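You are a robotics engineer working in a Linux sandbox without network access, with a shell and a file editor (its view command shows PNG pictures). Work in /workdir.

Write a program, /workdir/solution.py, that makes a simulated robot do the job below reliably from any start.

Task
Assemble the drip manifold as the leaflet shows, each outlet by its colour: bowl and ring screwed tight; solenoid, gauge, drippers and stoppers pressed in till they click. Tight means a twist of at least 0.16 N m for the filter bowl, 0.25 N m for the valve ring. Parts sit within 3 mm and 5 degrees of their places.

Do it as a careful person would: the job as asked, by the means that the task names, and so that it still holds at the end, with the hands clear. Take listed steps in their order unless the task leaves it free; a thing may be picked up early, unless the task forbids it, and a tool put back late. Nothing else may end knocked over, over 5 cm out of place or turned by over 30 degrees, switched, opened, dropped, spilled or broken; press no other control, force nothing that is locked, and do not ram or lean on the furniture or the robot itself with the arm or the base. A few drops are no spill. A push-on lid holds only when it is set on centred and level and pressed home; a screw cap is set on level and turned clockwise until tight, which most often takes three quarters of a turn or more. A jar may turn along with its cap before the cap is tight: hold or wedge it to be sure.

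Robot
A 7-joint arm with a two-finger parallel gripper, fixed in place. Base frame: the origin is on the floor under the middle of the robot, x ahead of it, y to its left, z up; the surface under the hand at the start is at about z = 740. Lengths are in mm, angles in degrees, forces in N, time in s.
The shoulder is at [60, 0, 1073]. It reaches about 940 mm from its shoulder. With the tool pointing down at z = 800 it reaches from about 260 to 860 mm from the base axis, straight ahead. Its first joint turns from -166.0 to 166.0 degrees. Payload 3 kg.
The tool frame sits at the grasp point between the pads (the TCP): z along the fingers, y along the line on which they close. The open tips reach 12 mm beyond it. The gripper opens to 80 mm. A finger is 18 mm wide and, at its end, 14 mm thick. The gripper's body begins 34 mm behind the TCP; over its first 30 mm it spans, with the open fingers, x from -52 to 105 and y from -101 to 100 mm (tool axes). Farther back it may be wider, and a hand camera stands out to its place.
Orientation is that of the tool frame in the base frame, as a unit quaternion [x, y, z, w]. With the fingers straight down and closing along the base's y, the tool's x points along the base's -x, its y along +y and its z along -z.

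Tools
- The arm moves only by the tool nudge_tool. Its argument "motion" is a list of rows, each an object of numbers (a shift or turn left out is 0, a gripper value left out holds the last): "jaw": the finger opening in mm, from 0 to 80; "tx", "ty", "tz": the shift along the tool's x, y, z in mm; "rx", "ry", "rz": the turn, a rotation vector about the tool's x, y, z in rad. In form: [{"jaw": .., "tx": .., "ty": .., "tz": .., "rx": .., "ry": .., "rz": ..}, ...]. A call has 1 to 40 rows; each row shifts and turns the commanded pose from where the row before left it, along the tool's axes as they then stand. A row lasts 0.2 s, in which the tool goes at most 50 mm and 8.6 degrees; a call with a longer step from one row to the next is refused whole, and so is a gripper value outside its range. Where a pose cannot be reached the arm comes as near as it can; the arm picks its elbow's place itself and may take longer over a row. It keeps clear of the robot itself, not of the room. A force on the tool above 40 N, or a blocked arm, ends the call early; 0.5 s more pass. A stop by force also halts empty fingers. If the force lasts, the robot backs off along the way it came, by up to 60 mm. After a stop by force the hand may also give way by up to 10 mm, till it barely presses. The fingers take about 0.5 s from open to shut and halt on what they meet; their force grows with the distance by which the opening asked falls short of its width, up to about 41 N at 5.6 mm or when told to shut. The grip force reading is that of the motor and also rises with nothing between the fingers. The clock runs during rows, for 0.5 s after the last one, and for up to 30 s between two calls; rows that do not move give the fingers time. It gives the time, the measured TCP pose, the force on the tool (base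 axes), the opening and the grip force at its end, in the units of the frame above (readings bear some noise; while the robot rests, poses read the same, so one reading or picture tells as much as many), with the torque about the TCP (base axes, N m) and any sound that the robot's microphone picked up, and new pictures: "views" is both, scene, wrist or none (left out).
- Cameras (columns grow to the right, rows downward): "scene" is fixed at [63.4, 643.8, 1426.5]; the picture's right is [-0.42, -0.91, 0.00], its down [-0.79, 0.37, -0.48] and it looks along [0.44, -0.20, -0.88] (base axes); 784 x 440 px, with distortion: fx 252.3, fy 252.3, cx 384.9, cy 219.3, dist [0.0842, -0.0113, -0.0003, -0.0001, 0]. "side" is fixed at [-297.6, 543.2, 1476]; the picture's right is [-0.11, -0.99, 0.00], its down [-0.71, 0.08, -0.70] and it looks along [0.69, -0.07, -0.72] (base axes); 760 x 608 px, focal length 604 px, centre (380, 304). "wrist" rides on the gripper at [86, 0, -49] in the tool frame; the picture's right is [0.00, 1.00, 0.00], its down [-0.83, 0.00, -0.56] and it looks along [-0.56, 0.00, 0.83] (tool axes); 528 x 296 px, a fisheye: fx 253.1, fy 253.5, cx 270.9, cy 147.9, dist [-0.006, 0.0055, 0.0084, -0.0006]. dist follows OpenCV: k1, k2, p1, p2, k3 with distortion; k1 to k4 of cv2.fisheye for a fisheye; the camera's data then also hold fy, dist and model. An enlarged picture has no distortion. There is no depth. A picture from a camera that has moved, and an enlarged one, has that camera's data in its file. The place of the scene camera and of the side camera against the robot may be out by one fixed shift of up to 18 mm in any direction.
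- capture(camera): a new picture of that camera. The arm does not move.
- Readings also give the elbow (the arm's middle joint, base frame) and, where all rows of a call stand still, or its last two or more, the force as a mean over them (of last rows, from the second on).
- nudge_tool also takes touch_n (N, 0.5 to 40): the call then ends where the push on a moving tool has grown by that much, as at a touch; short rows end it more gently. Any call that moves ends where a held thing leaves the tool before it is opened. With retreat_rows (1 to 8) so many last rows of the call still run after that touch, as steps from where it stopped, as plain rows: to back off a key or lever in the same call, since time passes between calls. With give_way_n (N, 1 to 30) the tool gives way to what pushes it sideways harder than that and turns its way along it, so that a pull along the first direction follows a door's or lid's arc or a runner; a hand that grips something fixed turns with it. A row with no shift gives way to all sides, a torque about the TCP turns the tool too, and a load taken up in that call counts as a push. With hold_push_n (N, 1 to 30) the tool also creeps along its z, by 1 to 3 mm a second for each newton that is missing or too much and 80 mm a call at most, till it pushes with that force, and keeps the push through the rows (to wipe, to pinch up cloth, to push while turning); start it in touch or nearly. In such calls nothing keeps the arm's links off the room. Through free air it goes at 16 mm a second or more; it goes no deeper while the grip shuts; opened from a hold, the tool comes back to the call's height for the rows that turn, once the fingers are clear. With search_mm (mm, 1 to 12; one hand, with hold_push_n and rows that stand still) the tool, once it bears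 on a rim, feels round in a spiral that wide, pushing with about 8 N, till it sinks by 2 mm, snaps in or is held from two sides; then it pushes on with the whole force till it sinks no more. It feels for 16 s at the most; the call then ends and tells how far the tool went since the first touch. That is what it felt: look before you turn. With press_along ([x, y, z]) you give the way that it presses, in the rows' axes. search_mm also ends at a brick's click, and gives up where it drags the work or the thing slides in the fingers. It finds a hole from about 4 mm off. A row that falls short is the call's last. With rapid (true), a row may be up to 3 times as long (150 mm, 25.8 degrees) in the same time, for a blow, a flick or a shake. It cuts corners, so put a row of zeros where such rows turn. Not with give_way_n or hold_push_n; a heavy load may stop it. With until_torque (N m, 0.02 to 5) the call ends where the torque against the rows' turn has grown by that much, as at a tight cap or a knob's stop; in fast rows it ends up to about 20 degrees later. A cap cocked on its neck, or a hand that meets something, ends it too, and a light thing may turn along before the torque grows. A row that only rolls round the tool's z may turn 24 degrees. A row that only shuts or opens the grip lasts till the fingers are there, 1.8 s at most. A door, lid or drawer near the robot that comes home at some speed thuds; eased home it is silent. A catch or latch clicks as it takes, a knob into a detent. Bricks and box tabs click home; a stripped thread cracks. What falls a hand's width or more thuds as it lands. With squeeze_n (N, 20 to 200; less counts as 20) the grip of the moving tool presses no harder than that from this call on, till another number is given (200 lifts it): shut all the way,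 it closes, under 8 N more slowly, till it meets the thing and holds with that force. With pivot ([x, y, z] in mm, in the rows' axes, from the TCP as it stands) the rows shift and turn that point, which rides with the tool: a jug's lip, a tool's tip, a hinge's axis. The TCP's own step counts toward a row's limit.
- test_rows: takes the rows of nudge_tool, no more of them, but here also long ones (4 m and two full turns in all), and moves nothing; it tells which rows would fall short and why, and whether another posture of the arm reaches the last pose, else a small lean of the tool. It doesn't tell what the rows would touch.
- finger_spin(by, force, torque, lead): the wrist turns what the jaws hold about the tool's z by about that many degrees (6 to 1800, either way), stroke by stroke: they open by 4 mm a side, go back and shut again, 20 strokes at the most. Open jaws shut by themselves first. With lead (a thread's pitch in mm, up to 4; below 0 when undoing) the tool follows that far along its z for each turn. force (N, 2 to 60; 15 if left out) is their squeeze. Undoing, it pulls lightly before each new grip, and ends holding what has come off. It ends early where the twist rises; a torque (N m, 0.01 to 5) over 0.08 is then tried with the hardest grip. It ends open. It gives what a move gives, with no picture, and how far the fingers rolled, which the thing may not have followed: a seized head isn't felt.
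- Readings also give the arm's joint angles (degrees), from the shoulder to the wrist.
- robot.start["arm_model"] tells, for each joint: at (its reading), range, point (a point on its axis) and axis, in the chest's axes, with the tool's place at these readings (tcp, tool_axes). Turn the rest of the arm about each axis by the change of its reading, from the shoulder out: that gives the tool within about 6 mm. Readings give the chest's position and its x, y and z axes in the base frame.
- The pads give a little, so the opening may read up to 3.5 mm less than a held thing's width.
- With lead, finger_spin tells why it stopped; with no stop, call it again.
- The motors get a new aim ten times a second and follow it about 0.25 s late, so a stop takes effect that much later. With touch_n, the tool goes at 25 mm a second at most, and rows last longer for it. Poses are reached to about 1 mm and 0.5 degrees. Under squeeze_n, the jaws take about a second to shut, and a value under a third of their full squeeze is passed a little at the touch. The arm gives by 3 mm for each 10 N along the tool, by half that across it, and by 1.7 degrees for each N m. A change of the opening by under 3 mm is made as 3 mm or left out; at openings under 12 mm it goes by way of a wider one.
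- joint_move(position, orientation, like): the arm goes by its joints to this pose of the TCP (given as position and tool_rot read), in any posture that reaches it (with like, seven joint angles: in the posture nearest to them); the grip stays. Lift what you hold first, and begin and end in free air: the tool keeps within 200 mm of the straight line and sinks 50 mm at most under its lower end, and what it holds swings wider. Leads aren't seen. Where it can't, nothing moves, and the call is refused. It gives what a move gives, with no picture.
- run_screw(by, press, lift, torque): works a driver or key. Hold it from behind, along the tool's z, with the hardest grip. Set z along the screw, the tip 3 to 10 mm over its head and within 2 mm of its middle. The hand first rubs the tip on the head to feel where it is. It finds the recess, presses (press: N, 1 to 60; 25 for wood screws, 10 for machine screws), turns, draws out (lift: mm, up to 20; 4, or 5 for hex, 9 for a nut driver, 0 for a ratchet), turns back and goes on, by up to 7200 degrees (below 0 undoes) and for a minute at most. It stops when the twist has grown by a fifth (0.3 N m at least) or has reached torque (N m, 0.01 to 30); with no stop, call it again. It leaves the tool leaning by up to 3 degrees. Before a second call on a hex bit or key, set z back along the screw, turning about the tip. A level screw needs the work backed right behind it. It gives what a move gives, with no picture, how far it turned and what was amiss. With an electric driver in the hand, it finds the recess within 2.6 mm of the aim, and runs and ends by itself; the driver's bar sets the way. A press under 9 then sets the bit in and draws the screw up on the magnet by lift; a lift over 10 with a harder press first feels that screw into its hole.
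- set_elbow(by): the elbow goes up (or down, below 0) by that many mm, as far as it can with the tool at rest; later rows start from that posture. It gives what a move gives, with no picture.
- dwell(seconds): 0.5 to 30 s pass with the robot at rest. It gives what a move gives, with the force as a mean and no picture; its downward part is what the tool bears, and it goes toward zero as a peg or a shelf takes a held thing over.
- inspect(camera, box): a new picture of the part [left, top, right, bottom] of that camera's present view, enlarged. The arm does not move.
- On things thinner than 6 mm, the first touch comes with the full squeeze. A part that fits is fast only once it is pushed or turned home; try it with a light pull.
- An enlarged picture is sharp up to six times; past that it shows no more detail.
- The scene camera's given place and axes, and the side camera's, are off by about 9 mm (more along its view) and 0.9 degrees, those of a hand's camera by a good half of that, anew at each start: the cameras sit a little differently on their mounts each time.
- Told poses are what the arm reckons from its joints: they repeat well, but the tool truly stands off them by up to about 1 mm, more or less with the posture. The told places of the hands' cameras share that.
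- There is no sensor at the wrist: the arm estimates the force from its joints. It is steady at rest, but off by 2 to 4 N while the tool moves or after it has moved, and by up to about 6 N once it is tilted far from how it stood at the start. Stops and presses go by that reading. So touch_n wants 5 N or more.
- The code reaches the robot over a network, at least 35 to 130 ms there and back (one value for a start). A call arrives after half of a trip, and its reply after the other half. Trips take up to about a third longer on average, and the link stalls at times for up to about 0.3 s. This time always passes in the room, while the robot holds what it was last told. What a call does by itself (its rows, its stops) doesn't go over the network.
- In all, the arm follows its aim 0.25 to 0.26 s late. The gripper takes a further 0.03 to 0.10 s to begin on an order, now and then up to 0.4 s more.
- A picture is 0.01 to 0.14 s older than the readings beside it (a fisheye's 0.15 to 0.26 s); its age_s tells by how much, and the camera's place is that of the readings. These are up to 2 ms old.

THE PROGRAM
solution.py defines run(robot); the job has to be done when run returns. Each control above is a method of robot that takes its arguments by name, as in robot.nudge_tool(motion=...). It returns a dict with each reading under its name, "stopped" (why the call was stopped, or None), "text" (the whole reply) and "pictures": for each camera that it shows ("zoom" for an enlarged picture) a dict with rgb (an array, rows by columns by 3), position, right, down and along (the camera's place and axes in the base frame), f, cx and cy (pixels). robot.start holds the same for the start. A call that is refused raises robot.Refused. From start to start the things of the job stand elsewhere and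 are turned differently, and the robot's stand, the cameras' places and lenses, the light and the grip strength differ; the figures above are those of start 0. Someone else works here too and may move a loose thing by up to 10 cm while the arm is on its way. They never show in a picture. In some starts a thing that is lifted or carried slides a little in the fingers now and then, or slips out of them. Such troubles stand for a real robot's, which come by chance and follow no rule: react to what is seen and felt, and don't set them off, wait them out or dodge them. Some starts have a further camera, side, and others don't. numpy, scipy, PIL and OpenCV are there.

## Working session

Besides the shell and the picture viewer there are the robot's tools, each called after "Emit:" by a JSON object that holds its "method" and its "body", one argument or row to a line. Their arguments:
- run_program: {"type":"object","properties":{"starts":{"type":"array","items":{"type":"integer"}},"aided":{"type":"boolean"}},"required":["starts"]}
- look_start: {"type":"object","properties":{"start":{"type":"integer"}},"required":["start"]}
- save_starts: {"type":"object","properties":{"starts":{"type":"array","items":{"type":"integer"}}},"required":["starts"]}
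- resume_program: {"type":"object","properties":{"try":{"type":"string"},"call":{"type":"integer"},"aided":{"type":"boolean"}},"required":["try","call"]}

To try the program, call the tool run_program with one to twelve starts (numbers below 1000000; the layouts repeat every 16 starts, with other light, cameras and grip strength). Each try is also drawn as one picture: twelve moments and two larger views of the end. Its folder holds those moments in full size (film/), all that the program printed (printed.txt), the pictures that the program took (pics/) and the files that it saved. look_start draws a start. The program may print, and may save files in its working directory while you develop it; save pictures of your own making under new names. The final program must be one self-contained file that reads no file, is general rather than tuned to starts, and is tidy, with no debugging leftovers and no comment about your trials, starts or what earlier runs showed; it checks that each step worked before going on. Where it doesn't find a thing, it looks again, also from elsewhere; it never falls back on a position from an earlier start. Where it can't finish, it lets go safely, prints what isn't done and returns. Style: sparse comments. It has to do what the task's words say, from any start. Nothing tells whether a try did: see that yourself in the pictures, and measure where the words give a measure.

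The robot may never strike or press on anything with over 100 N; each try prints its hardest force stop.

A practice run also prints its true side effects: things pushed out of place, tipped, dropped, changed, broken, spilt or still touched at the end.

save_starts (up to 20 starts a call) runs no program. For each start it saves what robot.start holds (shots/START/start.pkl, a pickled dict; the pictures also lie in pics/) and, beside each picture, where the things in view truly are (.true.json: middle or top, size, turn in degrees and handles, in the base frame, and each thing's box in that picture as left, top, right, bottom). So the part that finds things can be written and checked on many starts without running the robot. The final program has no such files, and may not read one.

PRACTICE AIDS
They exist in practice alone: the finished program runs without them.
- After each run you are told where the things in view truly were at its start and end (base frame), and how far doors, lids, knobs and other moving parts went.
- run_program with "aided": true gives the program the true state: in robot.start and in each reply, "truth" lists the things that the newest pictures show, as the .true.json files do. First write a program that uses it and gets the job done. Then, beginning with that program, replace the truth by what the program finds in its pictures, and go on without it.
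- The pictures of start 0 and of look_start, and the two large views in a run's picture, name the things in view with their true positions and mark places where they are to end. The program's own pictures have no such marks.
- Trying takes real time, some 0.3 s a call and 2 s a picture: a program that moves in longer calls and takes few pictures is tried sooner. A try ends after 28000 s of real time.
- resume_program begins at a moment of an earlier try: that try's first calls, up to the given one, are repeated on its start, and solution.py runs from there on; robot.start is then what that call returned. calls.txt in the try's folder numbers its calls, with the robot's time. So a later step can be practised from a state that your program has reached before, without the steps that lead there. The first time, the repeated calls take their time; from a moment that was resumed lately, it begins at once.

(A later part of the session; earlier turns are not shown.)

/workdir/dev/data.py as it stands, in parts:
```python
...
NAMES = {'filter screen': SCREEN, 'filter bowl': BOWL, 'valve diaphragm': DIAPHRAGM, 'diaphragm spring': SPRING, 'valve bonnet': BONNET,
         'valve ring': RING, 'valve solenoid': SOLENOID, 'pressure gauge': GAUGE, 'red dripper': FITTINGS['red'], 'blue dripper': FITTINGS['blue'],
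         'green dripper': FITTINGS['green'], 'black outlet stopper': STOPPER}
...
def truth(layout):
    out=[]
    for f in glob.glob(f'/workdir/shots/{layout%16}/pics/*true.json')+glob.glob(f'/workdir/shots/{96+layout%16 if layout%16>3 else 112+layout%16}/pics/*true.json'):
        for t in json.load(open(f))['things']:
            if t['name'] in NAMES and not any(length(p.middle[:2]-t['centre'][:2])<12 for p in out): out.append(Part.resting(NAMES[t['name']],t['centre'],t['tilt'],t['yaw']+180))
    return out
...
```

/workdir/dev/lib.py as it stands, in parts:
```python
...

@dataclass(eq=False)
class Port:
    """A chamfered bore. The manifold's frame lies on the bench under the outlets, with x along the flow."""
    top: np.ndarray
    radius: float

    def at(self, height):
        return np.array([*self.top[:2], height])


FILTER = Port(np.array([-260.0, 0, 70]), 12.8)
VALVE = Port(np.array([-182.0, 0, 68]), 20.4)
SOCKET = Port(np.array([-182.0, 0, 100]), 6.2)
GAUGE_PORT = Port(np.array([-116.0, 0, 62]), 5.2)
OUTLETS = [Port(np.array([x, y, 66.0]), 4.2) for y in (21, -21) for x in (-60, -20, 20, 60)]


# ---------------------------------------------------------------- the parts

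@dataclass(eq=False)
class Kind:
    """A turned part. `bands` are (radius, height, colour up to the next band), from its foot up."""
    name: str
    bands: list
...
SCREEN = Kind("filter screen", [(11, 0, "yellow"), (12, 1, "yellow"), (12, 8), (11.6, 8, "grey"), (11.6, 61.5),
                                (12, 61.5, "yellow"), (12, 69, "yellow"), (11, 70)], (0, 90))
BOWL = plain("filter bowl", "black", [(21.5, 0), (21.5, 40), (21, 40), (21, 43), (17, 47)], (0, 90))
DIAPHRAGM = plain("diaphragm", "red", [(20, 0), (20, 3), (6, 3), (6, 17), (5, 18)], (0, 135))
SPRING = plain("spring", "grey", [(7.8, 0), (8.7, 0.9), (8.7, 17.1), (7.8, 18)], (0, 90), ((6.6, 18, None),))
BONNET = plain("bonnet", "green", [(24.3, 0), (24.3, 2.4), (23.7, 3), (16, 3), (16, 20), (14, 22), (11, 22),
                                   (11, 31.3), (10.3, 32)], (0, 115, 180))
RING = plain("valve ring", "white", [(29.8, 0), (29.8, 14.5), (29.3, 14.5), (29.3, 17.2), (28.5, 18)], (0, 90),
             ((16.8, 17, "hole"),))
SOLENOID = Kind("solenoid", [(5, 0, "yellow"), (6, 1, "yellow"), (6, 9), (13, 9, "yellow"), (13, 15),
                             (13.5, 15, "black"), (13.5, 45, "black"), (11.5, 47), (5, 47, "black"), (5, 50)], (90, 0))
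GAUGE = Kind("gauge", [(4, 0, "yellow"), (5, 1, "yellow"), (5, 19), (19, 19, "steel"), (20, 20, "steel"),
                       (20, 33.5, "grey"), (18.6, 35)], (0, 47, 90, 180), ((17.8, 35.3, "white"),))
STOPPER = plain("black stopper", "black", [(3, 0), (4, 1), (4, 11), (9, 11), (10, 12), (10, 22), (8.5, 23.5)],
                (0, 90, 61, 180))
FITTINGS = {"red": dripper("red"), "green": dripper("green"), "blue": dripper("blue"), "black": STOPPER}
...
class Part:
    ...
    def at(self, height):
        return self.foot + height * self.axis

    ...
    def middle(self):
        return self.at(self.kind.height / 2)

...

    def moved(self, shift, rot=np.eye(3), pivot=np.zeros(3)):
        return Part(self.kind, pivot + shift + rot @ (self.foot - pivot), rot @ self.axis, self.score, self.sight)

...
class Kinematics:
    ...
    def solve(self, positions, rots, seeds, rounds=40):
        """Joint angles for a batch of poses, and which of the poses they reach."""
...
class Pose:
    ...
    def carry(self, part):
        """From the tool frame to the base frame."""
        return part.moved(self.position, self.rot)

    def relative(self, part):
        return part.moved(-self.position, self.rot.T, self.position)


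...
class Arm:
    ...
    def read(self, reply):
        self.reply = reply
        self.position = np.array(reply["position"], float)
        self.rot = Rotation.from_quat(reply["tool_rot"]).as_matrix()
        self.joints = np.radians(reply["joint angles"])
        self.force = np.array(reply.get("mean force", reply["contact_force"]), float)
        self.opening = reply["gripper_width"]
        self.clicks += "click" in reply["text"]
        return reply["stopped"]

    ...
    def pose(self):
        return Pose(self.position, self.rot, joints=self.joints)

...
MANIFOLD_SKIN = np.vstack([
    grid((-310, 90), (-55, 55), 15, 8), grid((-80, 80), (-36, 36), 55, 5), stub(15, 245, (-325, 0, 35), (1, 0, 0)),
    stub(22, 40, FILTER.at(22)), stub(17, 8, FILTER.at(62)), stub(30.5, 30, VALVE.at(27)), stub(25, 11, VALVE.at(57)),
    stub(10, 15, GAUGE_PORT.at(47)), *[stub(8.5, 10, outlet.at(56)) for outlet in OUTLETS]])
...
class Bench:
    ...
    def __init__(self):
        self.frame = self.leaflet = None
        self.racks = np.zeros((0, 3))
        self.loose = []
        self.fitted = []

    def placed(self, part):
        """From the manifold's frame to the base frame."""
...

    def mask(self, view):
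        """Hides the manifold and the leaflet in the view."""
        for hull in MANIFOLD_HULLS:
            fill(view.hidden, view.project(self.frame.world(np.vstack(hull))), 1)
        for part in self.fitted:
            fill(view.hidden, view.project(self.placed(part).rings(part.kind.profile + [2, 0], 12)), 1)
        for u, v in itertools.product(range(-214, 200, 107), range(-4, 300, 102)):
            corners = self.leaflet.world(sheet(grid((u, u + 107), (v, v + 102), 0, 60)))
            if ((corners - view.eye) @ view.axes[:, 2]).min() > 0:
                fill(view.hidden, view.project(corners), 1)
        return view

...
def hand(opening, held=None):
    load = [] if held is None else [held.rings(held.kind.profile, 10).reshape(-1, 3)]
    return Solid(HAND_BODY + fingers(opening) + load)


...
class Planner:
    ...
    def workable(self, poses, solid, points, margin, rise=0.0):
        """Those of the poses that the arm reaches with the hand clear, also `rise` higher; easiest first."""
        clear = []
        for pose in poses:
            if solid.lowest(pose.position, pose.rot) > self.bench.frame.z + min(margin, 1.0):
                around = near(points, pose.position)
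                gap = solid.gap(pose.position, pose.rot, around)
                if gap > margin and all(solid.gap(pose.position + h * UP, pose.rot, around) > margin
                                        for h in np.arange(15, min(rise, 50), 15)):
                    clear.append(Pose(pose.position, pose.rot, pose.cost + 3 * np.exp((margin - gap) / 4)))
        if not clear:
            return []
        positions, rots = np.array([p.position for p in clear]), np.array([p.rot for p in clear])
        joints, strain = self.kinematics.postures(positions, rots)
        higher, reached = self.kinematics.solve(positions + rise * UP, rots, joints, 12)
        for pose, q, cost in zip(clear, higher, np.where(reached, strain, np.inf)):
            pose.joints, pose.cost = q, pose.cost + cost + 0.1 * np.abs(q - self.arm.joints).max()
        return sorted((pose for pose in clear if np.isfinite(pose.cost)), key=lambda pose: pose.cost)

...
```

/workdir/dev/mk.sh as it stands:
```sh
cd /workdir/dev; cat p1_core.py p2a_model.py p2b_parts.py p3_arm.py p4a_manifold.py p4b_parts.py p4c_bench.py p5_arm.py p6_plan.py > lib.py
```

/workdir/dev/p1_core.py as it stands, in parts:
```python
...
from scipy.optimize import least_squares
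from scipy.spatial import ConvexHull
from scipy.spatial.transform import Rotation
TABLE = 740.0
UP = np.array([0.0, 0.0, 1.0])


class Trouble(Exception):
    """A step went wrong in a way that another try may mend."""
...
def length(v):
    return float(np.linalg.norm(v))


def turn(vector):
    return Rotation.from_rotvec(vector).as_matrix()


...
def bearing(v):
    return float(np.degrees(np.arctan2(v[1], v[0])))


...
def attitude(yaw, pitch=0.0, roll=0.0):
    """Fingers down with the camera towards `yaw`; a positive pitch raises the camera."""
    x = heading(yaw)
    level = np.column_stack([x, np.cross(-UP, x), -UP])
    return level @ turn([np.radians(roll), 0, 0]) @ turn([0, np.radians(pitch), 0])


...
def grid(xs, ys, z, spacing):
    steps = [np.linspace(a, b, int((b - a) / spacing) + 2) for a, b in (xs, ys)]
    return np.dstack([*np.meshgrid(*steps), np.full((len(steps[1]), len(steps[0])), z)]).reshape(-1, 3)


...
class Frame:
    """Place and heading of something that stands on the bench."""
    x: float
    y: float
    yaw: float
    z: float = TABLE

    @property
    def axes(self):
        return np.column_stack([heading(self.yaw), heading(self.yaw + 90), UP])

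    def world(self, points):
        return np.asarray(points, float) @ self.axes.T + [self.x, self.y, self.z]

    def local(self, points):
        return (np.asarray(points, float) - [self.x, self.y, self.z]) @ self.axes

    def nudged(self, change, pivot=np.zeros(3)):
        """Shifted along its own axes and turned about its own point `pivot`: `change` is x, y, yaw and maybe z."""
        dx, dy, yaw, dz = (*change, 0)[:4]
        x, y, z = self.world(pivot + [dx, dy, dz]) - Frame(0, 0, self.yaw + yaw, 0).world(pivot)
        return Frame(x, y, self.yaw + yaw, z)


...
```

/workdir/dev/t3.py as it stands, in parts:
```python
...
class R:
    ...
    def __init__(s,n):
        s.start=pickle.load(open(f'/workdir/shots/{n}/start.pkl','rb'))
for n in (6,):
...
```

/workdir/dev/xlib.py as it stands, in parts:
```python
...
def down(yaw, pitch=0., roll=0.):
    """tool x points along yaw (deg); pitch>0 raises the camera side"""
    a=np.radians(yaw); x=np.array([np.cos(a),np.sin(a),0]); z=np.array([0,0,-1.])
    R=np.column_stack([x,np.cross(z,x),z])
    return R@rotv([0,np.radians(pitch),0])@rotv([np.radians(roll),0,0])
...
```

```bash
cd /workdir/dev && cat dbg.py data.py s2.py t7.py ph1.py mont.py; cat ../shots/6/pics/000_scene.true.json | head -c 2500
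```

```text
# ---- DEBUG
import re as _re, time as _time, pickle as _pickle
np.set_printoptions(precision=2, suppress=True, linewidth=200)
_log = open('log.txt', 'w')
def say(*a): print(*a, file=_log, flush=True)
def _brief(r):
    keep = [l for l in r['text'].split('\n') if not _re.match(r'(tool_rot|elbow|chest|joints allow|joint angles|stopped)', l)]
    return '; '.join(keep).replace('contact_', '').replace('gripper_', '').replace('position', 'p').replace('mean force', 'mf').replace('grip_force', 'g').replace('time: ', 't')
_call = Arm.call
VERBOSE = [False]
def _logged(self, control, **a):
    s = _call(self, control, **a)
    o = {k: v for k, v in a.items() if k not in ('motion', 'position', 'orientation', 'like')}
    if VERBOSE[0] or s or o or 'sound' in self.reply['text']:
        say('   ', control[0], len(a.get('motion', [])), o or '', _brief(self.reply), '|', (s or '')[:140])
    return s
Arm.call = _logged


PICS = []
_picture = Arm.picture
def _kept(self, point=None, size=None):
    v = _picture(self, point, size)
    PICS.append(dict(picture={k: w for k, w in v.picture.items()}, position=self.position, rot=self.rot, opening=self.opening, mount=self.mount, gain=self.gain,
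                     time=self.reply['time'], point=point, held=self.held and (self.held.kind.name, self.held.foot, self.held.axis)))
    v.number = len(PICS) - 1
    return v
Arm.picture = _kept
def dump(**more): _pickle.dump(dict(pics=PICS, **more), open('pics.pkl', 'wb'))
from lib import *
import pickle,json,glob,time,os
from mont import mont
np.set_printoptions(precision=2, suppress=True, linewidth=200)
NAMES = {'filter screen': SCREEN, 'filter bowl': BOWL, 'valve diaphragm': DIAPHRAGM, 'diaphragm spring': SPRING, 'valve bonnet': BONNET,
         'valve ring': RING, 'valve solenoid': SOLENOID, 'pressure gauge': GAUGE, 'red dripper': FITTINGS['red'], 'blue dripper': FITTINGS['blue'],
         'green dripper': FITTINGS['green'], 'black outlet stopper': STOPPER}
def view_of(p,mount=None,gain=None):
    v=View(p['picture'],p['mount'] if mount is None else mount,p['gain'] if gain is None else gain); v.hide(fingers(p['opening']),Pose(p['position'],p['rot'])); return v
def from_png(path):
    j=json.load(open(path[:-4]+'.json')); j['rgb']=cv2.imread(path)[:,:,::-1].copy(); return j
def truth(layout):
    out=[]
    for f in glob.glob(f'/workdir/shots/{layout%16}/pics/*true.json')+glob.glob(f'/workdir/shots/{96+layout%16 if layout%16>3 else 112+layout%16}/pics/*true.json'):
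        for t in json.load(open(f))['things']:
            if t['name'] in NAMES and not any(length(p.middle[:2]-t['centre'][:2])<12 for p in out): out.append(Part.resting(NAMES[t['name']],t['centre'],t['tilt'],t['yaw']+180))
    return out
def bgr(v): return np.ascontiguousarray(np.clip(v.image,0,255)[:,:,::-1].astype(np.uint8))

def run(robot):
    arm = Arm(robot); b = Bench(); p = Planner(arm, b); kin = arm.kinematics
    az = bearing(arm.position - kin.shoulder)
    pos, R = kin.shoulder * [1, 1, 0] + 470 * heading(az) + 1120 * UP, attitude(az + 180, 18)
    arm.swing(Pose(pos, R, joints=kin.postures(pos[None], R[None])[0][0])); arm.nudge([row()])
    b.frame, sc = spot_manifold(arm.picture()); say(b.frame, sc)
    lf = grid((-500, 200), (0, 297), 0, 15)
    b.furniture = b.frame.world(np.column_stack([lf[:, 0], 90 + lf[:, 1] * .5, lf[:, 1] * .866]))
    near_ = b.frame.yaw - 90
    def look(P, *a):
        o = p.outlooks(b.frame.world(P), *a)
        if not o: say('no outlook', P); return False
        p.travel(o[0]); say('look', P, '%.1f' % o[0].cost, np.degrees(arm.joints).round(), arm.reply['time']); return True
    if look([-150, 200, 80], (420, 460, 380), (-10, 0), [near_]):
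        arm.picture(); arm.picture(b.frame.world([-50, 220, 45]), 330)
    views = []
    for i, (dy, pitch, d) in enumerate([(0, 30, 300), (0, 0, 200), (70, 22, 210), (-70, 22, 210)]):
        if look([0, 0, 65], (d, d + 30, d + 60), (pitch, pitch - 8), [near_ + dy, near_ + dy * .8]):
            views.append(arm.picture(b.frame.world([0, 0, 65]), 210))
            if i == 0: b.frame, sc = match_holes(views[0], b.frame, OUTLETS - UP, 30, 8); say(b.frame, sc)
    b.frame, arm.mount, res = fit_mount(views, b.frame, np.zeros(6)); say(b.frame, arm.mount.round(2), res)
    for xm in (250, 0, -270, -520):
        if look([xm, -10, 0], (380, 340, 420), (30, 20, 10, 0), [near_ + d for d in (0, -20, 20)]): arm.picture()
    f = b.frame; dump(frame=(f.x, f.y, f.yaw, f.z), mount=arm.mount)
from data import *
import sys
ims=[]
for d in sorted(glob.glob('../runs/015_*')):
    if not os.path.exists(d+'/pics.pkl'): continue
    fr,m=pickle.load(open('cal_%s.pkl'%d[-2:],'rb')); P=pickle.load(open(d+'/pics.pkl','rb'))['pics']
    v=view_of(P[3],m); g=np.median(v.sample(v.image,v.project(fr.world(grid((-70,70),(-5,5),55,5)))),0); gain=g.mean()/g
    V=[view_of(p,m,gain) for p in P]; b=Bench(); b.frame=fr; b.leaflet=spot_leaflet(V[1],fr.nudged([-130,210,0]))[0]
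    plan=read_plan(V[2],b.leaflet); t=time.time()
    for v in V[7:]:
        b.mask(v); b.racks=np.vstack([b.racks,spot_racks(v)]); b.notice(v)
    T=truth(int(d[-2:])); out=[]; used=[]
    for p in T:
        q=min(b.loose,key=lambda q:length((q.middle-p.middle)[:2])); e=length((q.middle-p.middle)[:2]); a=angle_between(q.axis,p.axis)
        if e<15: used.append(q)
        if q.kind is not p.kind or e>4 or a>20 or q.score<.6: out.append('%s %s->%s e%.0f a%.0f s%.2f'%(p.kind.name,fr.local(p.middle)[:2].round(),q.kind.name,e,a,q.score))
    print(d[-2:],plan and ''.join(c[0] for c in plan),'%.0fs'%(time.time()-t),len(b.racks),out,'EXTRA',[(q.kind.name,fr.local(q.middle)[:2].round(),round(q.score,2)) for q in b.loose if q not in used])
    v=V[7]; im=bgr(v); im[v.hidden>0]//=2
    for u in v.project(b.racks).astype(int): cv2.circle(im,tuple(map(int,u)),0,(255,0,0))
    ims.append(im)
mont(ims,3)

NAMES = {'filter screen': SCREEN, 'filter bowl': BOWL, 'valve diaphragm': DIAPHRAGM, 'diaphragm spring': SPRING, 'valve bonnet': BONNET,
         'valve ring': RING, 'valve solenoid': SOLENOID, 'pressure gauge': GAUGE, 'red dripper': FITTINGS['red'], 'blue dripper': FITTINGS['blue'],
         'green dripper': FITTINGS['green'], 'black outlet stopper': STOPPER}
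def things(r):
    t = r['truth']; return [a for a in (t['things'] if isinstance(t, dict) else t) if a['name'] in NAMES or say('  other', a)]
def as_part(t):
    k = NAMES[t['name']]
    return Part.resting(k, t['centre'], t['tilt'], t['yaw'] + 180, 740.4)
class T:
    def __init__(s, robot):
        s.r = robot; s.arm = Arm(robot); s.b = Bench(); s.p = Planner(s.arm, s.b)
        s.b.frame = Frame(550.8, -60, 270, 740.4)
        lf = grid((-360, 60), (0, 297), 0, 12)
        s.b.furniture = s.b.frame.world(np.vstack([grid((140, 310), (-134, -42), 18, 8), grid((165, 285), (35, 95), 18, 8),
            np.column_stack([lf[:, 0], 206 + lf[:, 1] * .5, lf[:, 1] * .866])]))
        s.arm.mount = np.array([4.63, -3.13, 3.9, 0, -0.75, -0.11])
        s.refresh()
    def refresh(s):
        s.b.loose = [as_part(t) for t in things(s.r.capture(camera='side')) if t['foot_top_z'][0] < 750]
    def truth(s, kind, xy):
        T = [t for cam in ('wrist',) for t in things(s.r.capture(camera=cam)) if NAMES[t['name']] is kind]
        T.sort(key=lambda t: length(np.array(t['centre'][:2]) - xy[:2]))
        if T: say('  truth', [T[0][k] for k in ('name', 'centre', 'yaw', 'tilt', 'foot_top_z')]); return T[0]
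        say('  no truth')
    def pick(s, kind, hold, width, squeeze, index=0):
        say('== pick', kind.name, 't', s.arm.reply['time'])
        for attempt in range(3):
            part = [p for p in s.b.loose if p.kind is kind][index]
            solid = hand(width + 14)
            if part.tilt < 5: rots = [attitude(y, q) for y in range(0, 360, 15) for q in ((0, -15) if kind is SCREEN or kind is GAUGE else (0,))]
            else: rots = [attitude(bearing(-part.axis), 45)]
            poses = []
            for R in rots:
                p = part.at(hold) - 3.2 * R[:, 2]
                p[2] += max(0, s.b.frame.z + 1.6 - solid.lowest(p, R)); poses.append(Pose(p, R))
            ok = s.p.workable(poses, solid, s.b.obstacles(part), 3, 60)
            if not ok: say('no grasp'); return None
            g = ok[0]; s.arm.jaws(width + 14); s.p.travel(g.raised(60))
            t = s.truth(kind, part.middle)
            if t and length(np.array(t['centre'][:2]) - part.middle[:2]) < 3: break
            say('MOVED'); s.refresh()
        s.arm.descend(g); s.arm.jaws(0, squeeze_n=squeeze)
        h = s.arm.pose.relative(part); h.foot[1] = 0; h.axis[1] = 0; h.axis = unit(h.axis)
        s.arm.held = h; s.b.loose.remove(part); say('  held', h.foot, h.axis)
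        s.arm.glide(g.raised(60)); s.width = width
        return h
    def poses(s, seat, yaws):
        h = s.arm.held; pitch = np.degrees(np.arctan2(h.axis[0], -h.axis[2]))
        return [Pose(s.b.frame.world(seat) - R @ h.foot, R) for R in (attitude(y, pitch) for y in yaws)]
    def bring(s, seat, yaws=range(0, 360, 15), rise=60, margin=0.5):
        ok = s.p.workable(s.poses(seat, yaws), hand(s.width + 6), s.b.obstacles(), margin, rise)
        g = ok[0]; say('  place yaw', bearing(g.rot[:, 0]), 'cost', g.cost, len(ok)); s.p.travel(g.raised(rise)); return g
    def leave(s, seat):
        k = s.arm.held.kind; s.arm.jaws(s.width + 6); s.arm.held = None; s.arm.glide(s.arm.pose.raised(60))
        s.b.fitted.append(Part(k, np.array(seat, float), UP)); s.truth(k, s.b.frame.world(seat))
    def probe(s, g, h0, h1, step, limit):
        s.arm.descend(g.raised(h0)); s.arm.nudge([row()] * 2); f0 = s.arm.force.copy(); say('  f0', f0); z = s.arm.position[2]
        n0 = s.arm.clicks
        for i in range(int((h0 - h1) / step)):
            st = s.arm.nudge([row(-step * UP @ s.arm.rot), row(), row()])
            say('  probe foot %.1f' % (s.arm.pose.carry(s.arm.held).foot[2] - s.b.frame.z), (s.arm.position - g.position)[:2], s.arm.force - f0)
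            ex = [l for l in s.arm.reply['text'].split('\n') if not _re.match(r'(time|position|tool_rot|elbow|chest|joint|contact_f|mean f|moment|grip)', l)]
            if ex: say('     ', ex, [k for k in s.arm.reply if k not in s.r.start])
            if st or s.arm.force[2] - f0[2] > limit: break
        s.arm.nudge([row((s.arm.force[2] - f0[2]) * .38 * UP @ s.arm.rot), row(), row()]); say('  unloaded', s.arm.force - f0)
    def screw(s, axis_xy, sweep, strokes, torque, pitch=2.5):
        a = s.arm
        for i in range(strokes):
            n = int(sweep / 12); pv = (np.array([*axis_xy, a.position[2]]) - a.position) @ a.rot
            y0 = bearing(a.rot[:, 0])
            st = a.nudge([row((0, 0, pitch * 12 / 360), (0, 0, np.radians(12)))] * n, until_torque=torque, pivot=pv.tolist())
            done = (y0 - bearing(a.rot[:, 0]) + 20) % 360 - 20
            say('  stroke', i, 'turned %.0f' % done)
            if st: return True
            a.jaws(s.width + 8)
            a.nudge([row(spin=(0, 0, -np.radians(done / int(done / 23 + 1))))] * int(done / 23 + 1))
            a.line(Pose(np.array([*axis_xy, a.position[2]]), attitude(y0))); a.jaws(0)
    def wring(s, n, deg):
        a = s.arm; y0 = bearing(a.rot[:, 0]); t0 = s.truth(a.held.kind, a.position)
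        for i in range(n):
            a.nudge([row(spin=(0, 0, np.radians(deg)))] + [row()] * 2)
            t = [t for t in things(s.r.capture(camera='wrist')) if NAMES[t['name']] is a.held.kind][0] if i % 3 == 2 else None
            say('   tool %.1f' % wrap(y0 - bearing(a.rot[:, 0])), 'Mz', a.reply['moment'][2], 'w', a.opening, t and (t['yaw'], t['centre']))
def run(robot):
    x = T(robot); a = x.arm; flat = np.array([1, 1, 0]); x.b.frame = Frame(550.3, -60, 270, 740.4)
    x.b.fitted += [Part(BONNET, VALVE * flat + 68 * UP, UP), Part(RING, VALVE * flat + 58 * UP, UP)]
    for kind, hold, w, port, depth, idx in [(FITTINGS['red'], 18.5, 20, OUTLETS[1], 11, 0),
                                       (STOPPER, 17, 20, OUTLETS[3], 11, 0), (FITTINGS['green'], 18.5, 20, OUTLETS[0], 11, 1), (FITTINGS['blue'], 18.5, 20, OUTLETS[2], 11, 0)]:
        if x.pick(kind, hold, w, 200, idx) is None: continue
        seat = port - depth * UP; g = x.bring(seat, rise=70); x.probe(g, depth - 5, -14, 2, 28); x.leave(seat)
import sys,cv2,numpy as np
def mont(ims,cols,size=None,out='/workdir/m0.png'):
    if size: ims=[cv2.resize(i,None,fx=size/max(i.shape[:2]),fy=size/max(i.shape[:2]),interpolation=cv2.INTER_AREA) for i in ims]
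    h=max(i.shape[0] for i in ims); w=max(i.shape[1] for i in ims)
    rows=(len(ims)+cols-1)//cols
    o=np.zeros((rows*h,cols*w,3),np.uint8)
    for k,i in enumerate(ims): o[k//cols*h:k//cols*h+i.shape[0],k%cols*w:k%cols*w+i.shape[1]]=i
    cv2.imwrite(out,o)
if __name__=='__main__':
    d=sys.argv[1]; cols=int(sys.argv[2]); size=int(sys.argv[3])
    mont([cv2.imread(f'{d}/{n}.png') for n in sys.argv[4:]],cols,size)
{"time_s": 0.0, "things": [{"name": "filter screen", "centre": [666.0, 536.0, 775.0], "size": [24.0, 24.0, 70.0], "yaw": -60.0, "tilt": 0, "foot_top_z": [740.0, 810.0], "box": [366, 277, 376, 295]}, {"name": "valve diaphragm", "centre": [671.0, 182.0, 749.0], "size": [40.0, 40.0, 18.0], "yaw": -95.0, "tilt": 0, "foot_top_z": [740.0, 758.0], "box": [455, 234, 467, 244]}, {"name": "diaphragm spring", "centre": [710.0, 330.0, 749.0], "size": [18.0, 18.0, 18.0], "yaw": -179.0, "tilt": 0, "foot_top_z": [740.0, 758.0], "box": [416, 245, 423, 252]}, {"name": "valve bonnet", "centre": [436.0, 433.0, 756.0], "size": [49.0, 48.0, 32.0], "yaw": -40.0, "tilt": 0, "foot_top_z": [740.0, 772.0], "box": [440, 336, 460, 358]}, {"name": "filter bowl", "centre": [651.0, 409.0, 763.0], "size": [44.0, 44.0, 47.0], "yaw": 149.0, "tilt": 0, "foot_top_z": [740.0, 787.0], "box": [403, 262, 418, 281]}, {"name": "valve ring", "centre": [368.0, 248.0, 749.0], "size": [60.0, 59.0, 18.0], "yaw": 130.0, "tilt": 0, "foot_top_z": [740.0, 758.0], "box": [509, 319, 538, 347]}, {"name": "valve solenoid", "centre": [693.0, -121.0, 753.0], "size": [27.0, 27.0, 50.0], "yaw": -120.0, "tilt": 90, "foot_top_z": [740.0, 767.0], "box": [512, 196, 527, 203]}, {"name": "pressure gauge", "centre": [762.0, -235.0, 758.0], "size": [40.0, 40.0, 36.0], "yaw": 113.0, "tilt": 0, "foot_top_z": [740.0, 775.0],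 "box": [522, 170, 534, 181]}, {"name": "red dripper", "centre": [451.0, 122.0, 750.0], "size": [20.0, 20.0, 36.0], "yaw": 139.0, "tilt": 90, "foot_top_z": [740.0, 760.0], "box": [522, 279, 536, 287]}, {"name": "blue dripper", "centre": [327.0, -236.0, 750.0], "size": [20.0, 20.0, 36.0], "yaw": -48.0, "tilt": 90, "foot_top_z": [740.0, 760.0], "box": [643, 256, 654, 267]}, {"name": "black outlet stopper", "centre": [423.0, -51.0, 752.0], "size": [20.0, 20.0, 24.0], "yaw": -57.0, "tilt": 0, "foot_top_z": [740.0, 763.0], "box": [573, 259, 582, 267]}, {"name": "green dripper", "centre": [778.0, -339.0, 750.0], "size": [20.0, 20.0, 36.0], "yaw": 115.0, "tilt": 90, "foot_top_z": [740.0, 760.0], "box": [537, 165, 543, 170]}, {"name": "green dripper", "centre": [684.0, -203.0, 750.0], "size": [20.0, 20.0, 36.0], "yaw": 136.0, "tilt": 90, "foot_top_z": [740.0, 760.0], "box": [533, 190, 540, 197]}, {"name": "red dripper", "centre": [723.0, -301.0, 750.0], "size": [20.0, 20.0, 36.0], "yaw": -21.0, "tilt": 90, "foot_top_z": [738.0, 762.0], "box": [541, 176, 550, 181]}, {"name": "blue dripper", "centre": [546.0, -455.
```

View /workdir/start0/pics/000_side.png

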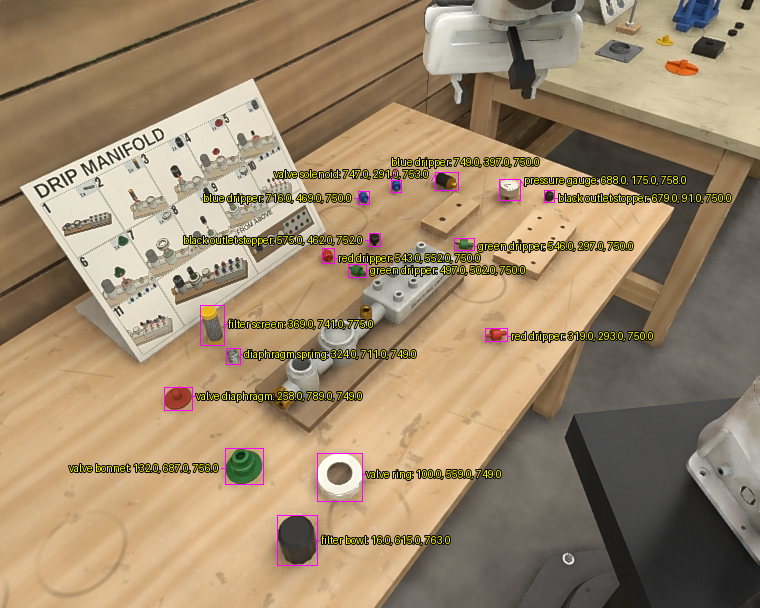

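```bash
cd /workdir/dev && cat > t8.py <<'E'
from data import *
from collections import Counter
C=Counter(); R={}
for L in range(16):
    T=truth(L)
    for p in T:
        C[p.kind.name,round(p.tilt)]+=1; R.setdefault(p.kind.name,[]).append(round(length(p.middle[:2]-[60,0])))
    d=sorted(length((a.middle-b.middle)[:2]) for a,b in itertools.combinations(T,2))
    print(L,len(T),'%.0f'%d[0],end=' | ')
print(); print(sorted(C.items()))
for k,v in R.items(): print(k,min(v),sorted(v)[-6:])
P=pickle.load(open('../runs/015_start32/pics.pkl','rb'))['pics']
print([p['picture']['rgb'].shape for p in P])
s=pickle.load(open('../shots/6/start.pkl','rb')); print(s.keys()); print(s['arm_model']['range'])
E
python t8.py; grep -h "snap" -r ../runs/01[0-4]*/log.txt | head -3
```

```text
0 16 54 | 1 16 66 | 2 16 55 | 3 16 53 | 4 16 63 | 5 16 89 | 6 16 54 | 7 16 59 | 8 16 72 | 9 16 53 | 10 16 55 | 11 16 60 | 12 16 68 | 13 16 62 | 14 16 82 | 15 16 58 | 
[(('black stopper', 0), 31), (('black stopper', 90), 1), (('blue dripper', 90), 32), (('bonnet', 0), 16), (('diaphragm', 0), 16), (('filter bowl', 0), 16), (('filter screen', 0), 16), (('gauge', 0), 16), (('green dripper', 90), 32), (('red dripper', 90), 32), (('solenoid', 90), 16), (('spring', 0), 16), (('valve ring', 0), 16)]
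filter screen 430 [764, 764, 803, 809, 845, 868]
diaphragm 398 [714, 722, 729, 760, 813, 835]
spring 411 [699, 729, 732, 758, 784, 804]
bonnet 365 [600, 639, 691, 809, 813, 823]
filter bowl 353 [659, 670, 683, 708, 719, 839]
valve ring 395 [560, 566, 613, 630, 635, 799]
solenoid 305 [698, 719, 720, 746, 770, 796]
gauge 325 [719, 739, 740, 771, 772, 838]
red dripper 315 [728, 733, 733, 756, 766, 879]
blue dripper 323 [750, 750, 792, 795, 806, 824]
black stopper 290 [669, 690, 692, 718, 724, 823]
green dripper 326 [727, 739, 750, 794, 827, 840]
[(296, 528, 3), (296, 528, 3), (528, 528, 3), (528, 528, 3), (528, 528, 3), (528, 528, 3), (528, 528, 3), (296, 528, 3), (296, 528, 3), (296, 528, 3), (296, 528, 3)]
dict_keys(['stopped', 'text', 'time', 'position', 'tool_rot', 'contact_force', 'moment', 'gripper_width', 'grip_force', 'joint angles', 'elbow', 'chest position', 'chest axes', 'pictures', 'arm_model'])
[[-164.0, 164.0], [-99.0, 99.0], [-164.0, 164.0], [6.0, 174.0], [-164.0, 164.0], [-33.0, 179.0], [-209.0, 119.0]]
      ['heard: snap'] ['mean force', "joints allow a turn about the tool's z of", 'heard']
```

```bash
cd /workdir/runs && ls; grep -v "^    n\|other" 012_start6/log.txt | cut -c1-170 | head -50
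```

```text
002_start6
003_start6
004_start6
005_start6
006_start16
006_start21
008_start6
009_start6
010_start6
011_start6
012_start6
013_start6
014_start6
015_start32
015_start33
015_start34
015_start36
015_start37
015_start40
015_start43
015_start44
015_start45
015_start46
```

```bash
cd /workdir/runs && grep -A14 -m2 "f0" 013_start6/log.txt 014_start6/log.txt | cut -c1-190 | cut -d- -f2- | tail -48; grep -m3 "joints allow" -r 014_start6/calls.txt | cut -c1-200
```

```text
0.27]
  probe foot 61.5 [-0.42  0.08] [-0.17 -0.05  0.09]
  probe foot 59.9 [-0.62  0.18] [-0.19 -0.15 -0.07]
  probe foot 57.8 [-0.52  0.18] [-0.07 -0.22 -0.36]
  probe foot 55.4 [-0.52  0.08] [-0.1  -0.65 -0.47]
  probe foot 53.9 [-0.62  0.18] [-0.42 -1.02 -0.62]
  probe foot 51.6 [-0.52  0.08] [-0.88 -0.75 -0.01]
  probe foot 51.5 [-0.22  0.18] [-1.98 -0.91  4.77]
  probe foot 51.5 [-0.02 -0.12] [-3.85 -1.17 10.12]
  probe foot 51.5 [-0.02 -0.22] [-4.66  0.34 14.85]
  probe foot 51.4 [ 0.08 -0.22] [-7.03 -1.56 18.12]
  probe foot 50.3 [-0.42  0.18] [-8.74 -1.15 22.44]
  probe foot 50.2 [-0.42  0.18] [-10.42  -1.73  27.97]
  probe foot 50.2 [-0.42  0.18] [-11.61  -1.83  31.45]
  probe foot 50.1 [-0.32  0.28] [-13.37  -2.03  36.59]
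-
1.58 -2.53 -0.69]
  probe foot 59.8 [-0.56 -0.36] [0.96 1.36 0.17]
  probe foot 57.8 [-0.46 -0.06] [0.35 0.48 0.53]
  probe foot 56.2 [-0.26  0.04] [-0.44 -0.01  1.54]
  probe foot 56.1 [-0.26  0.04] [-1.85  0.93  7.17]
  probe foot 56.1 [-0.26  0.04] [-3.09  1.72 12.07]
  probe foot 56.0 [-0.16 -0.06] [-3.74  2.11 14.85]
  probe foot 55.9 [-0.16 -0.16] [-4.85  2.81 19.71]
  probe foot 54.7 [-0.76 -0.46] [-6.57  3.58 22.72]
      ['heard: snap'] ['mean force', "joints allow a turn about the tool's z of", 'heard']
  probe foot 54.7 [-0.76 -0.46] [-6.84  4.27 27.35]
  probe foot 53.0 [-0.56 -0.06] [-6.28  4.54 28.67]
  unloaded [0.64 1.42 2.53]
  other {'name': 'drip manifold body', 'centre': [550.0, 51.0, 775.0], 'size': [402.0, 110.0, 70.0], 'yaw': -90.0, 'tilt': 0, 'foot_top_z': [740.0, 810.0]}
  other {'name': 'gauge holder', 'centre': [615.0, -285.0, 749.0], 'size': [120.0, 60.0, 18.0], 'yaw': -90.0, 'tilt': 0, 'foot_top_z': [740.0, 758.0]}
```

```bash
cd /workdir/runs && grep -l "Mz" */log.txt; grep -h "Mz\|stroke\|until" 011_start6/log.txt 012_start6/log.txt 013_start6/log.txt | sed 's/; w.*moment/ m/' | cut -c1-210 | head -60
```

```text
010_start6/log.txt
```

```bash
cd /workdir/runs && grep -h "until" 008_start6/log.txt 009_start6/log.txt | cut -c1-260 | head -14; grep -h "Mz" 010_start6/log.txt | cut -c1-120| head -40; cat ../dev/ph2.py
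```

```text
    n 22 {'until_torque': 0.3, 'pivot': [0.7748131632354709, -0.4995600779770606, 0.010212275385582]} t56.6; p: [550.8, 199.4, 841.2]; force: [-4.4, 2.5, 9.3]; moment: [-0.18, 0.22, -0.12]; width: 42.2; g: 34.7 | 
    n 22 {'until_torque': 0.3, 'pivot': [0.22249352408593878, 0.022285235915093342, 0.0]} t68.2; p: [550.7, 199.7, 836.4]; force: [0.6, 0.0, 3.3]; moment: [0.19, 0.15, 0.08]; width: 43.0; g: 35.6 | 
    n 22 {'until_torque': 0.3, 'pivot': [-0.16527107096135787, -0.15061671594257844, 0.00027925249947019515]} t81.0; p: [550.8, 199.8, 834.2]; force: [-1.9, -0.7, 4.0]; moment: [0.16, -0.31, -0.11]; width: 43.6; g: 34.7 | 
    n 22 {'until_torque': 0.3, 'pivot': [-0.07350440008885821, -0.18600217352580453, 0.000542781032284633]} t95.4; p: [550.8, 200.1, 832.0]; force: [-2.6, -2.1, 3.2]; moment: [0.1, -0.3, 0.01]; width: 43.6; g: 34.6 | 
    n 22 {'until_torque': 0.3, 'pivot': [0.2785632433318445, -0.11135594135538453, -0.0015407106387827173]} t103.2; p: [550.0, 200.4, 831.6]; force: [-1.8, 2.9, -0.6]; moment: [0.18, -0.07, -0.25]; width: 42.4; g: 33.4 | stopped in row 3: the torque grew by th
   tool 1.7 Mz 0.02 w 59.2 None
   tool 3.9 Mz 0.11 w 59.2 None
   tool 5.4 Mz -0.04 w 59.2 (-48.0, [550.0, 122.0, 807.0])
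   tool 7.7 Mz -0.16 w 59.2 None
   tool 9.8 Mz 0.03 w 59.2 None
   tool 11.7 Mz -0.2 w 59.2 (-54.0, [550.0, 122.0, 807.0])
   tool 13.9 Mz 0.05 w 59.0 None
   tool 15.7 Mz -0.06 w 59.0 None
   tool 17.8 Mz 0.02 w 59.0 (-60.0, [550.0, 122.0, 807.0])
   tool 19.9 Mz 0.11 w 59.0 None
   tool 21.7 Mz 0.08 w 59.0 None
   tool 23.8 Mz -0.12 w 59.0 (-66.0, [550.0, 122.0, 807.0])
   tool 25.9 Mz -0.2 w 59.0 None
   tool 27.6 Mz 0.0 w 59.2 None
   tool 29.8 Mz -0.04 w 59.0 (-72.0, [550.0, 122.0, 807.0])
import numpy as np
from scipy.spatial.transform import Rotation
def run(robot):
    log=open('log.txt','w')
    def say(*a): print(*a,file=log,flush=True)
    say(list(robot.start))
    yaw=lambda r: np.degrees(np.arctan2(*Rotation.from_quat(r['tool_rot']).as_matrix()[1::-1,0]))
    r=robot.dwell(seconds=0.5); say(r['text']); y0=yaw(r)
    r=robot.nudge_tool(motion=[{'jaw':68}]); r=robot.nudge_tool(motion=[{'rz':-0.4}]*7); r=robot.nudge_tool(motion=[{'jaw':0}]); y0=yaw(r)
    for i in range(45):
        r=robot.nudge_tool(motion=[{'rz':float(np.radians(2.5))},{}])
        M=[r['moment'][2]]+[robot.nudge_tool(motion=[{}])['moment'][2] for _ in range(2)]
        t=None
        if i%3==2:
            t=robot.capture(camera='wrist')['truth']; t=t['things'] if isinstance(t,dict) else t
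            t=[(a['yaw'],a['centre']) for a in t if a['name'] in ('valve ring','valve bonnet')]
        say('%.1f'%((y0-yaw(r))%360),M,r['gripper_width'],t,[l for l in r['text'].split('\n') if 'sound' in l or 'stop' in l])
        if i>40: break
```

```bash
cd /workdir/runs && cut -c1-150 011_start6/log.txt | tail -32; cut -c1-150 012_start6/log.txt | tail -12
```

```text
27.7 [0.15, 0.09, 0.13] 59.0 None []
30.0 [0.09, 0.09, -0.01] 59.0 [(-101.0, [551.0, 122.0, 824.0]), (-101.0, [550.0, 122.0, 807.0])] []
32.3 [0.15, 0.04, 0.02] 59.0 None []
35.0 [-0.08, -0.04, -0.03] 59.0 None []
37.5 [0.11, 0.01, -0.1] 59.0 [(-101.0, [551.0, 122.0, 824.0]), (-108.0, [550.0, 122.0, 807.0])] []
40.1 [0.0, 0.06, -0.01] 59.0 None []
42.5 [0.07, 0.03, 0.0] 59.0 None []
45.1 [-0.18, -0.18, -0.03] 58.8 [(-101.0, [551.0, 122.0, 824.0]), (-115.0, [550.0, 122.0, 807.0])] []
47.1 [0.34, 0.24, 0.14] 58.8 None []
49.4 [0.12, 0.23, 0.09] 58.8 None []
51.9 [0.23, 0.24, 0.07] 58.8 [(-101.0, [551.0, 122.0, 824.0]), (-121.0, [550.0, 122.0, 807.0])] []
54.2 [0.2, 0.04, 0.25] 58.8 None []
56.8 [0.22, -0.04, -0.24] 58.8 None []
59.3 [0.01, -0.17, 0.02] 58.8 [(-102.0, [551.0, 121.0, 824.0]), (-127.0, [550.0, 121.0, 807.0])] []
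61.5 [0.68, 0.22, 0.33] 58.8 None []
63.5 [0.72, 0.99, 0.77] 58.8 None []
65.9 [0.92, 0.24, 0.68] 58.8 [(-104.0, [550.0, 121.0, 824.0]), (-132.0, [550.0, 121.0, 807.0])] []
68.4 [0.91, 0.92, 0.71] 58.8 None []
70.9 [0.8, 0.72, 0.6] 59.0 None []
73.7 [0.26, 0.02, 0.24] 59.2 [(-104.0, [550.0, 121.0, 824.0]), (-133.0, [550.0, 121.0, 807.0])] []
76.1 [0.72, 0.31, 0.09] 59.2 None []
78.9 [0.56, 0.15, 0.31] 59.2 None []
81.8 [0.41, 0.12, -0.3] 59.2 [(-105.0, [550.0, 121.0, 824.0]), (-133.0, [550.0, 121.0, 807.0])] []
84.3 [0.43, 0.28, 0.19] 58.8 None []
86.3 [0.72, -0.16, -0.38] 58.8 None []
88.1 [0.79, 0.36, 0.51] 58.8 [(-106.0, [550.0, 122.0, 824.0]), (-135.0, [549.0, 122.0, 807.0])] []
90.9 [0.87, 0.35, 0.08] 58.8 None []
93.2 [0.34, 0.16, 0.11] 58.8 None []
95.9 [1.03, 0.73, 0.55] 59.2 [(-107.0, [551.0, 121.0, 824.0]), (-137.0, [551.0, 122.0, 807.0])] []
98.6 [0.62, 0.12, 0.16] 59.2 None []
101.6 [0.49, -0.06, 0.32] 59.2 None []
103.9 [0.44, 0.22, -0.09] 59.2 [(-108.0, [551.0, 121.0, 824.0]), (-137.0, [551.0, 121.0, 807.0])] []
```

```bash
cd /workdir/dev && python - <<'E'
import re
s=open('p2b_parts.py').read()
s+='''

@dataclass(eq=False)
class Step:
    """A part, its port, the height of its foot when it is home, and how it gets there."""
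    kind: Kind
    port: Port
    seat: float
    way: str

    @property
    def home(self):
        return Part(self.kind, self.port.at(self.seat), UP)


FIRST_STEPS = [Step(SCREEN, FILTER, 30, "drop"), Step(BOWL, FILTER, 62, "screw"), Step(DIAPHRAGM, VALVE, 61, "drop"),
               Step(SPRING, VALVE, 64.5, "drop"), Step(BONNET, VALVE, 68, "drop"), Step(RING, VALVE, 58, "screw"),
               Step(SOLENOID, SOCKET, 91, "press"), Step(GAUGE, GAUGE_PORT, 50, "press")]
# For each kind: the height of the pads' middle on it, its width there, and the squeeze.
HOLDS = {SCREEN: (59, 24, 30), BOWL: (30, 43, 200), DIAPHRAGM: (20, 12, 30), SPRING: (17.5, 17.4, 20),
         BONNET: (18, 32, 200), RING: (14, 59.6, 200), SOLENOID: (30, 27, 200), GAUGE: (26, 40, 200),
         **{kind: (18.5, 20, 200) for kind in FITTINGS.values()}, STOPPER: (17, 20, 200)}
'''
open('p2b_parts.py','w').write(s)
s=open('p5_arm.py').read()
s=s.replace('''self.clicks += "click" in reply["text"]''','''self.clicks += bool(reply.get("heard")) and any(word in str(reply["heard"]) for word in ("snap", "click"))''')
open('p5_arm.py','w').write(s)
E
cat > p6b_grasp.py <<'E'


@dataclass
class Grasp:
    pose: Pose
    width: float

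    @property
    def opening(self):
        return self.width + 13


def upright_pitch(held):
    """The tool's pitch at which the held part stands upright."""
    return float(np.degrees(np.arctan2(held.axis[0], -held.axis[2])))


class Handler(Planner):
    """Chooses how to take parts, and how to put them in or down."""

    def grasps(self, part, rots, point, width, obstacles):
        solid = hand(Grasp(None, width).opening)
        poses = []
        for rot, cost in rots:
            position = point - 3.2 * rot[:, 2]
            position[2] += max(0, part.lowest + 1.6 - solid.lowest(position, rot))
            poses.append(Pose(position, rot, cost))
        poses = [pose for pose in poses if pose.position[2] - point[2] < 10]
        return [Grasp(pose, width) for pose in self.workable(poses, solid, obstacles, 3, HOVER)]

    def working_grasps(self, part, pitch, obstacles):
        height, width, _ = HOLDS[part.kind]
        yaws = range(0, 360, 15) if part.tilt < 15 else [bearing(-part.axis)]
        return self.grasps(part, [(attitude(yaw, pitch), 0) for yaw in yaws], part.at(height), width, obstacles)

    def working_pitches(self, part, step):
        """The pitches at which the part may be taken for that step, the best first."""
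        pitches = (0,) if step.way == "screw" else (0, -12, 15, 30, 45, 40)
        return [pitch for pitch in pitches if abs(pitch - part.tilt) < (3 if step.way == "screw" else 52)]

    def direct_grasp(self, part, step):
        """A grasp in which the part can go straight to its place, if there is one."""
        obstacles = self.bench.obstacles(part)
        for pitch in self.working_pitches(part, step):
            for grasp in self.working_grasps(part, pitch, obstacles)[:1]:
                if grasp.pose.cost < 12 and self.placings(step, grasp.pose.relative(part), self.bench.frame, obstacles):
                    return grasp
        return None

    def any_grasp(self, part):
        """A grasp in which the part can be carried to a better place."""
        height, width, _ = HOLDS[part.kind]
        obstacles = self.bench.obstacles(part)
        pitches = (0, 12, -12, 24, -24, 36, 45)
        if part.tilt < 15 or part.tilt > 165:
            ways = [(range(0, 360, 15), part.at(height), width, 0)]
        else:
            along = bearing(part.axis)
            ways = [((along, along + 180), part.at(height), width, 0)]
            if abs(part.tilt - 90) < 5 and part.kind.height < 60:
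                ways.append(((along - 90, along + 90), part.middle, part.kind.height, 4))
        found = [grasp for yaws, point, width, cost in ways for grasp in self.grasps(
            part, [(attitude(yaw, pitch), cost + abs(pitch) / 15) for yaw in yaws for pitch in pitches], point, width, obstacles)]
        return min(found, key=lambda grasp: grasp.pose.cost, default=None)

    def placings(self, step, held, frame, obstacles):
        """Tool poses at which the held part is home; a part that drops in may be let go a little higher."""
        solid = hand(HOLDS[step.kind][1] + 5)
        rots = [attitude(yaw, upright_pitch(held)) for yaw in frame.yaw + np.arange(0, 360, 10)]
        for height in (0, 4, 8) if step.way == "drop" else (0,):
            foot = frame.world(step.port.at(step.seat + height))
            poses = self.workable([Pose(foot - rot @ held.foot, rot) for rot in rots], solid, obstacles, 0.7, 110)
            if poses:
                return poses
        return []

    def parking(self, step):
        """A pose at which to put the held part down so that it can be taken again for its step."""
        arm, obstacles = self.arm, self.bench.obstacles()
        now = arm.pose.carry(arm.held)
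        out = (self.bench.floor_plan() - self.kinematics.shoulder) * [1, 1, 0]
        spots = out + self.kinematics.shoulder * [1, 1, 0]
        room = cKDTree(obstacles[:, :2]).query(spots[:, :2])[0] - np.hypot(now.kind.radius, now.kind.height / 2)
        costs = (np.linalg.norm((spots - now.middle)[:, :2], axis=1) / 200 + ((np.linalg.norm(out, axis=1) - 500) / 150) ** 2
                 + 2 * np.exp((20 - room) / 25))
        solid = hand(arm.opening + 13)
        for index in [i for i in np.argsort(costs) if room[i] > 15][:60]:
            options = []
            for swing in (0, 30, -30, 60, -60) if now.tilt > 15 else range(0, 360, 45):
                rot = turn(np.radians(bearing(out[index]) + swing - bearing(-now.axis)) * UP) @ arm.rot
                laid = arm.held.moved(np.zeros(3), rot)
                position = spots[index] - laid.middle * [1, 1, 0] + (self.bench.frame.z + 0.6 - laid.lowest) * UP
                laid = laid.moved(position)
                again = self.working_grasps(laid, self.working_pitches(laid, step)[0], obstacles)
                if again and again[0].pose.cost < 4:
                    options.append(Pose(position, rot, again[0].pose.cost))
            options = self.workable(options, solid, obstacles, 6, HOVER)
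            if options:
                return options[0]
        raise Trouble("there is no room to put a part down")
E
python - <<'E'
import os
os.chdir('/workdir/dev')
s=open('p1_core.py').read()
s=s.replace("from scipy.spatial import ConvexHull","from scipy.spatial import ConvexHull, Delaunay, cKDTree")
s=s.replace("UP = np.array([0.0, 0.0, 1.0])\n","UP = np.array([0.0, 0.0, 1.0])\nHOVER = 60.0\n")
open('p1_core.py','w').write(s)
s=open('p2b_parts.py').read()
s=s.replace('''    def moved(self''','''    @property
    def lowest(self):
        return self.foot[2] + (self.kind.profile @ [-length(self.axis[:2]), self.axis[2]]).min()

    def moved(self''')
open('p2b_parts.py','w').write(s)
s=open('p6_plan.py').read()
s=s.replace('''        self.fitted = []
''','''        self.fitted = []
        self.trodden = []
''')
s=s.replace('''    def mask(self, view):''','''    def floor_plan(self):
        """Places that lie between things that were seen on the bench, and so are on it too."""
        known = np.vstack([self.frame.world(MANIFOLD_SKIN[::20]), self.racks, *self.trodden])[:, :2]
        places = self.frame.world(grid((-900, 700), (-400, 400), 0, 30))
        return places[Delaunay(known).find_simplex(places[:, :2]) >= 0]

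    def mask(self, view):''')
s=s.replace("solid.lowest(pose.position, pose.rot) > self.bench.frame.z + min(margin, 1.0)","solid.lowest(pose.position, pose.rot) > self.bench.frame.z + min(margin, 0.7)")
open('p6_plan.py','w').write(s)
E
echo 'cd /workdir/dev; cat p1_core.py p2a_model.py p2b_parts.py p3_arm.py p4a_manifold.py p4b_parts.py p4c_bench.py p5_arm.py p6_plan.py p6b_grasp.py > lib.py' > mk.sh; sh mk.sh
cat > mock.py <<'E'
from data import *
class Mock:
    class Refused(Exception): pass
    def __init__(s,n):
        s.start=pickle.load(open(f'/workdir/shots/{n}/start.pkl','rb')); s.k=Kinematics(s.start); s.q=np.radians(s.start['joint angles']); s.p=s.k.tcp; s.R=s.k.tool; s.w=80; s.t=0
    def rep(s): return {'position':s.p,'tool_rot':Rotation.from_matrix(s.R).as_quat(),'joint angles':np.degrees(s.q),'contact_force':[0,0,0],'gripper_width':s.w,'stopped':None,'text':''}
    def nudge_tool(s,motion,**o):
        for r in motion:
            s.w=r.get('jaw',s.w); p=s.p+s.R@[r.get(k,0) for k in('tx','ty','tz')]; R=s.R@turn([r.get(k,0) for k in('rx','ry','rz')])
            q,ok=s.k.solve(p[None],R[None],s.q[None],9); s.q=q[0]; s.p,s.R=p,R; s.t+=.2
            if not ok[0]: print('   row short')
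        s.t+=.5; return s.rep()
    def joint_move(s,position,orientation,like):
        s.p=np.array(position); s.R=Rotation.from_quat(orientation).as_matrix(); s.q=np.radians(like); s.t+=3; return s.rep()
def fixtures(L):
    out={}
    for f in glob.glob(f'/workdir/shots/{L%16}/pics/*true.json')+glob.glob(f'/workdir/shots/{96+L%16 if L%16>3 else 112+L%16}/pics/*true.json'):
        for t in json.load(open(f))['things']:
            if t['name'] not in NAMES: out.setdefault(t['name'],t)
    return out
E
python -c "
from mock import *
for k,t in fixtures(0).items(): print(t)
print(pickle.load(open('cal_32.pkl','rb'))[0])
print([list(fixtures(L)).__len__() for L in range(16)])"
```

```text
Frame(x=np.float64(430.73428259814455), y=np.float64(417.37283162787827), yaw=np.float64(315.0531287500507), z=np.float64(739.8831385870116))
[0, 0, 0, 0, 0, 0, 0, 0, 0, 0, 0, 0, 0, 0, 0, 0]
```

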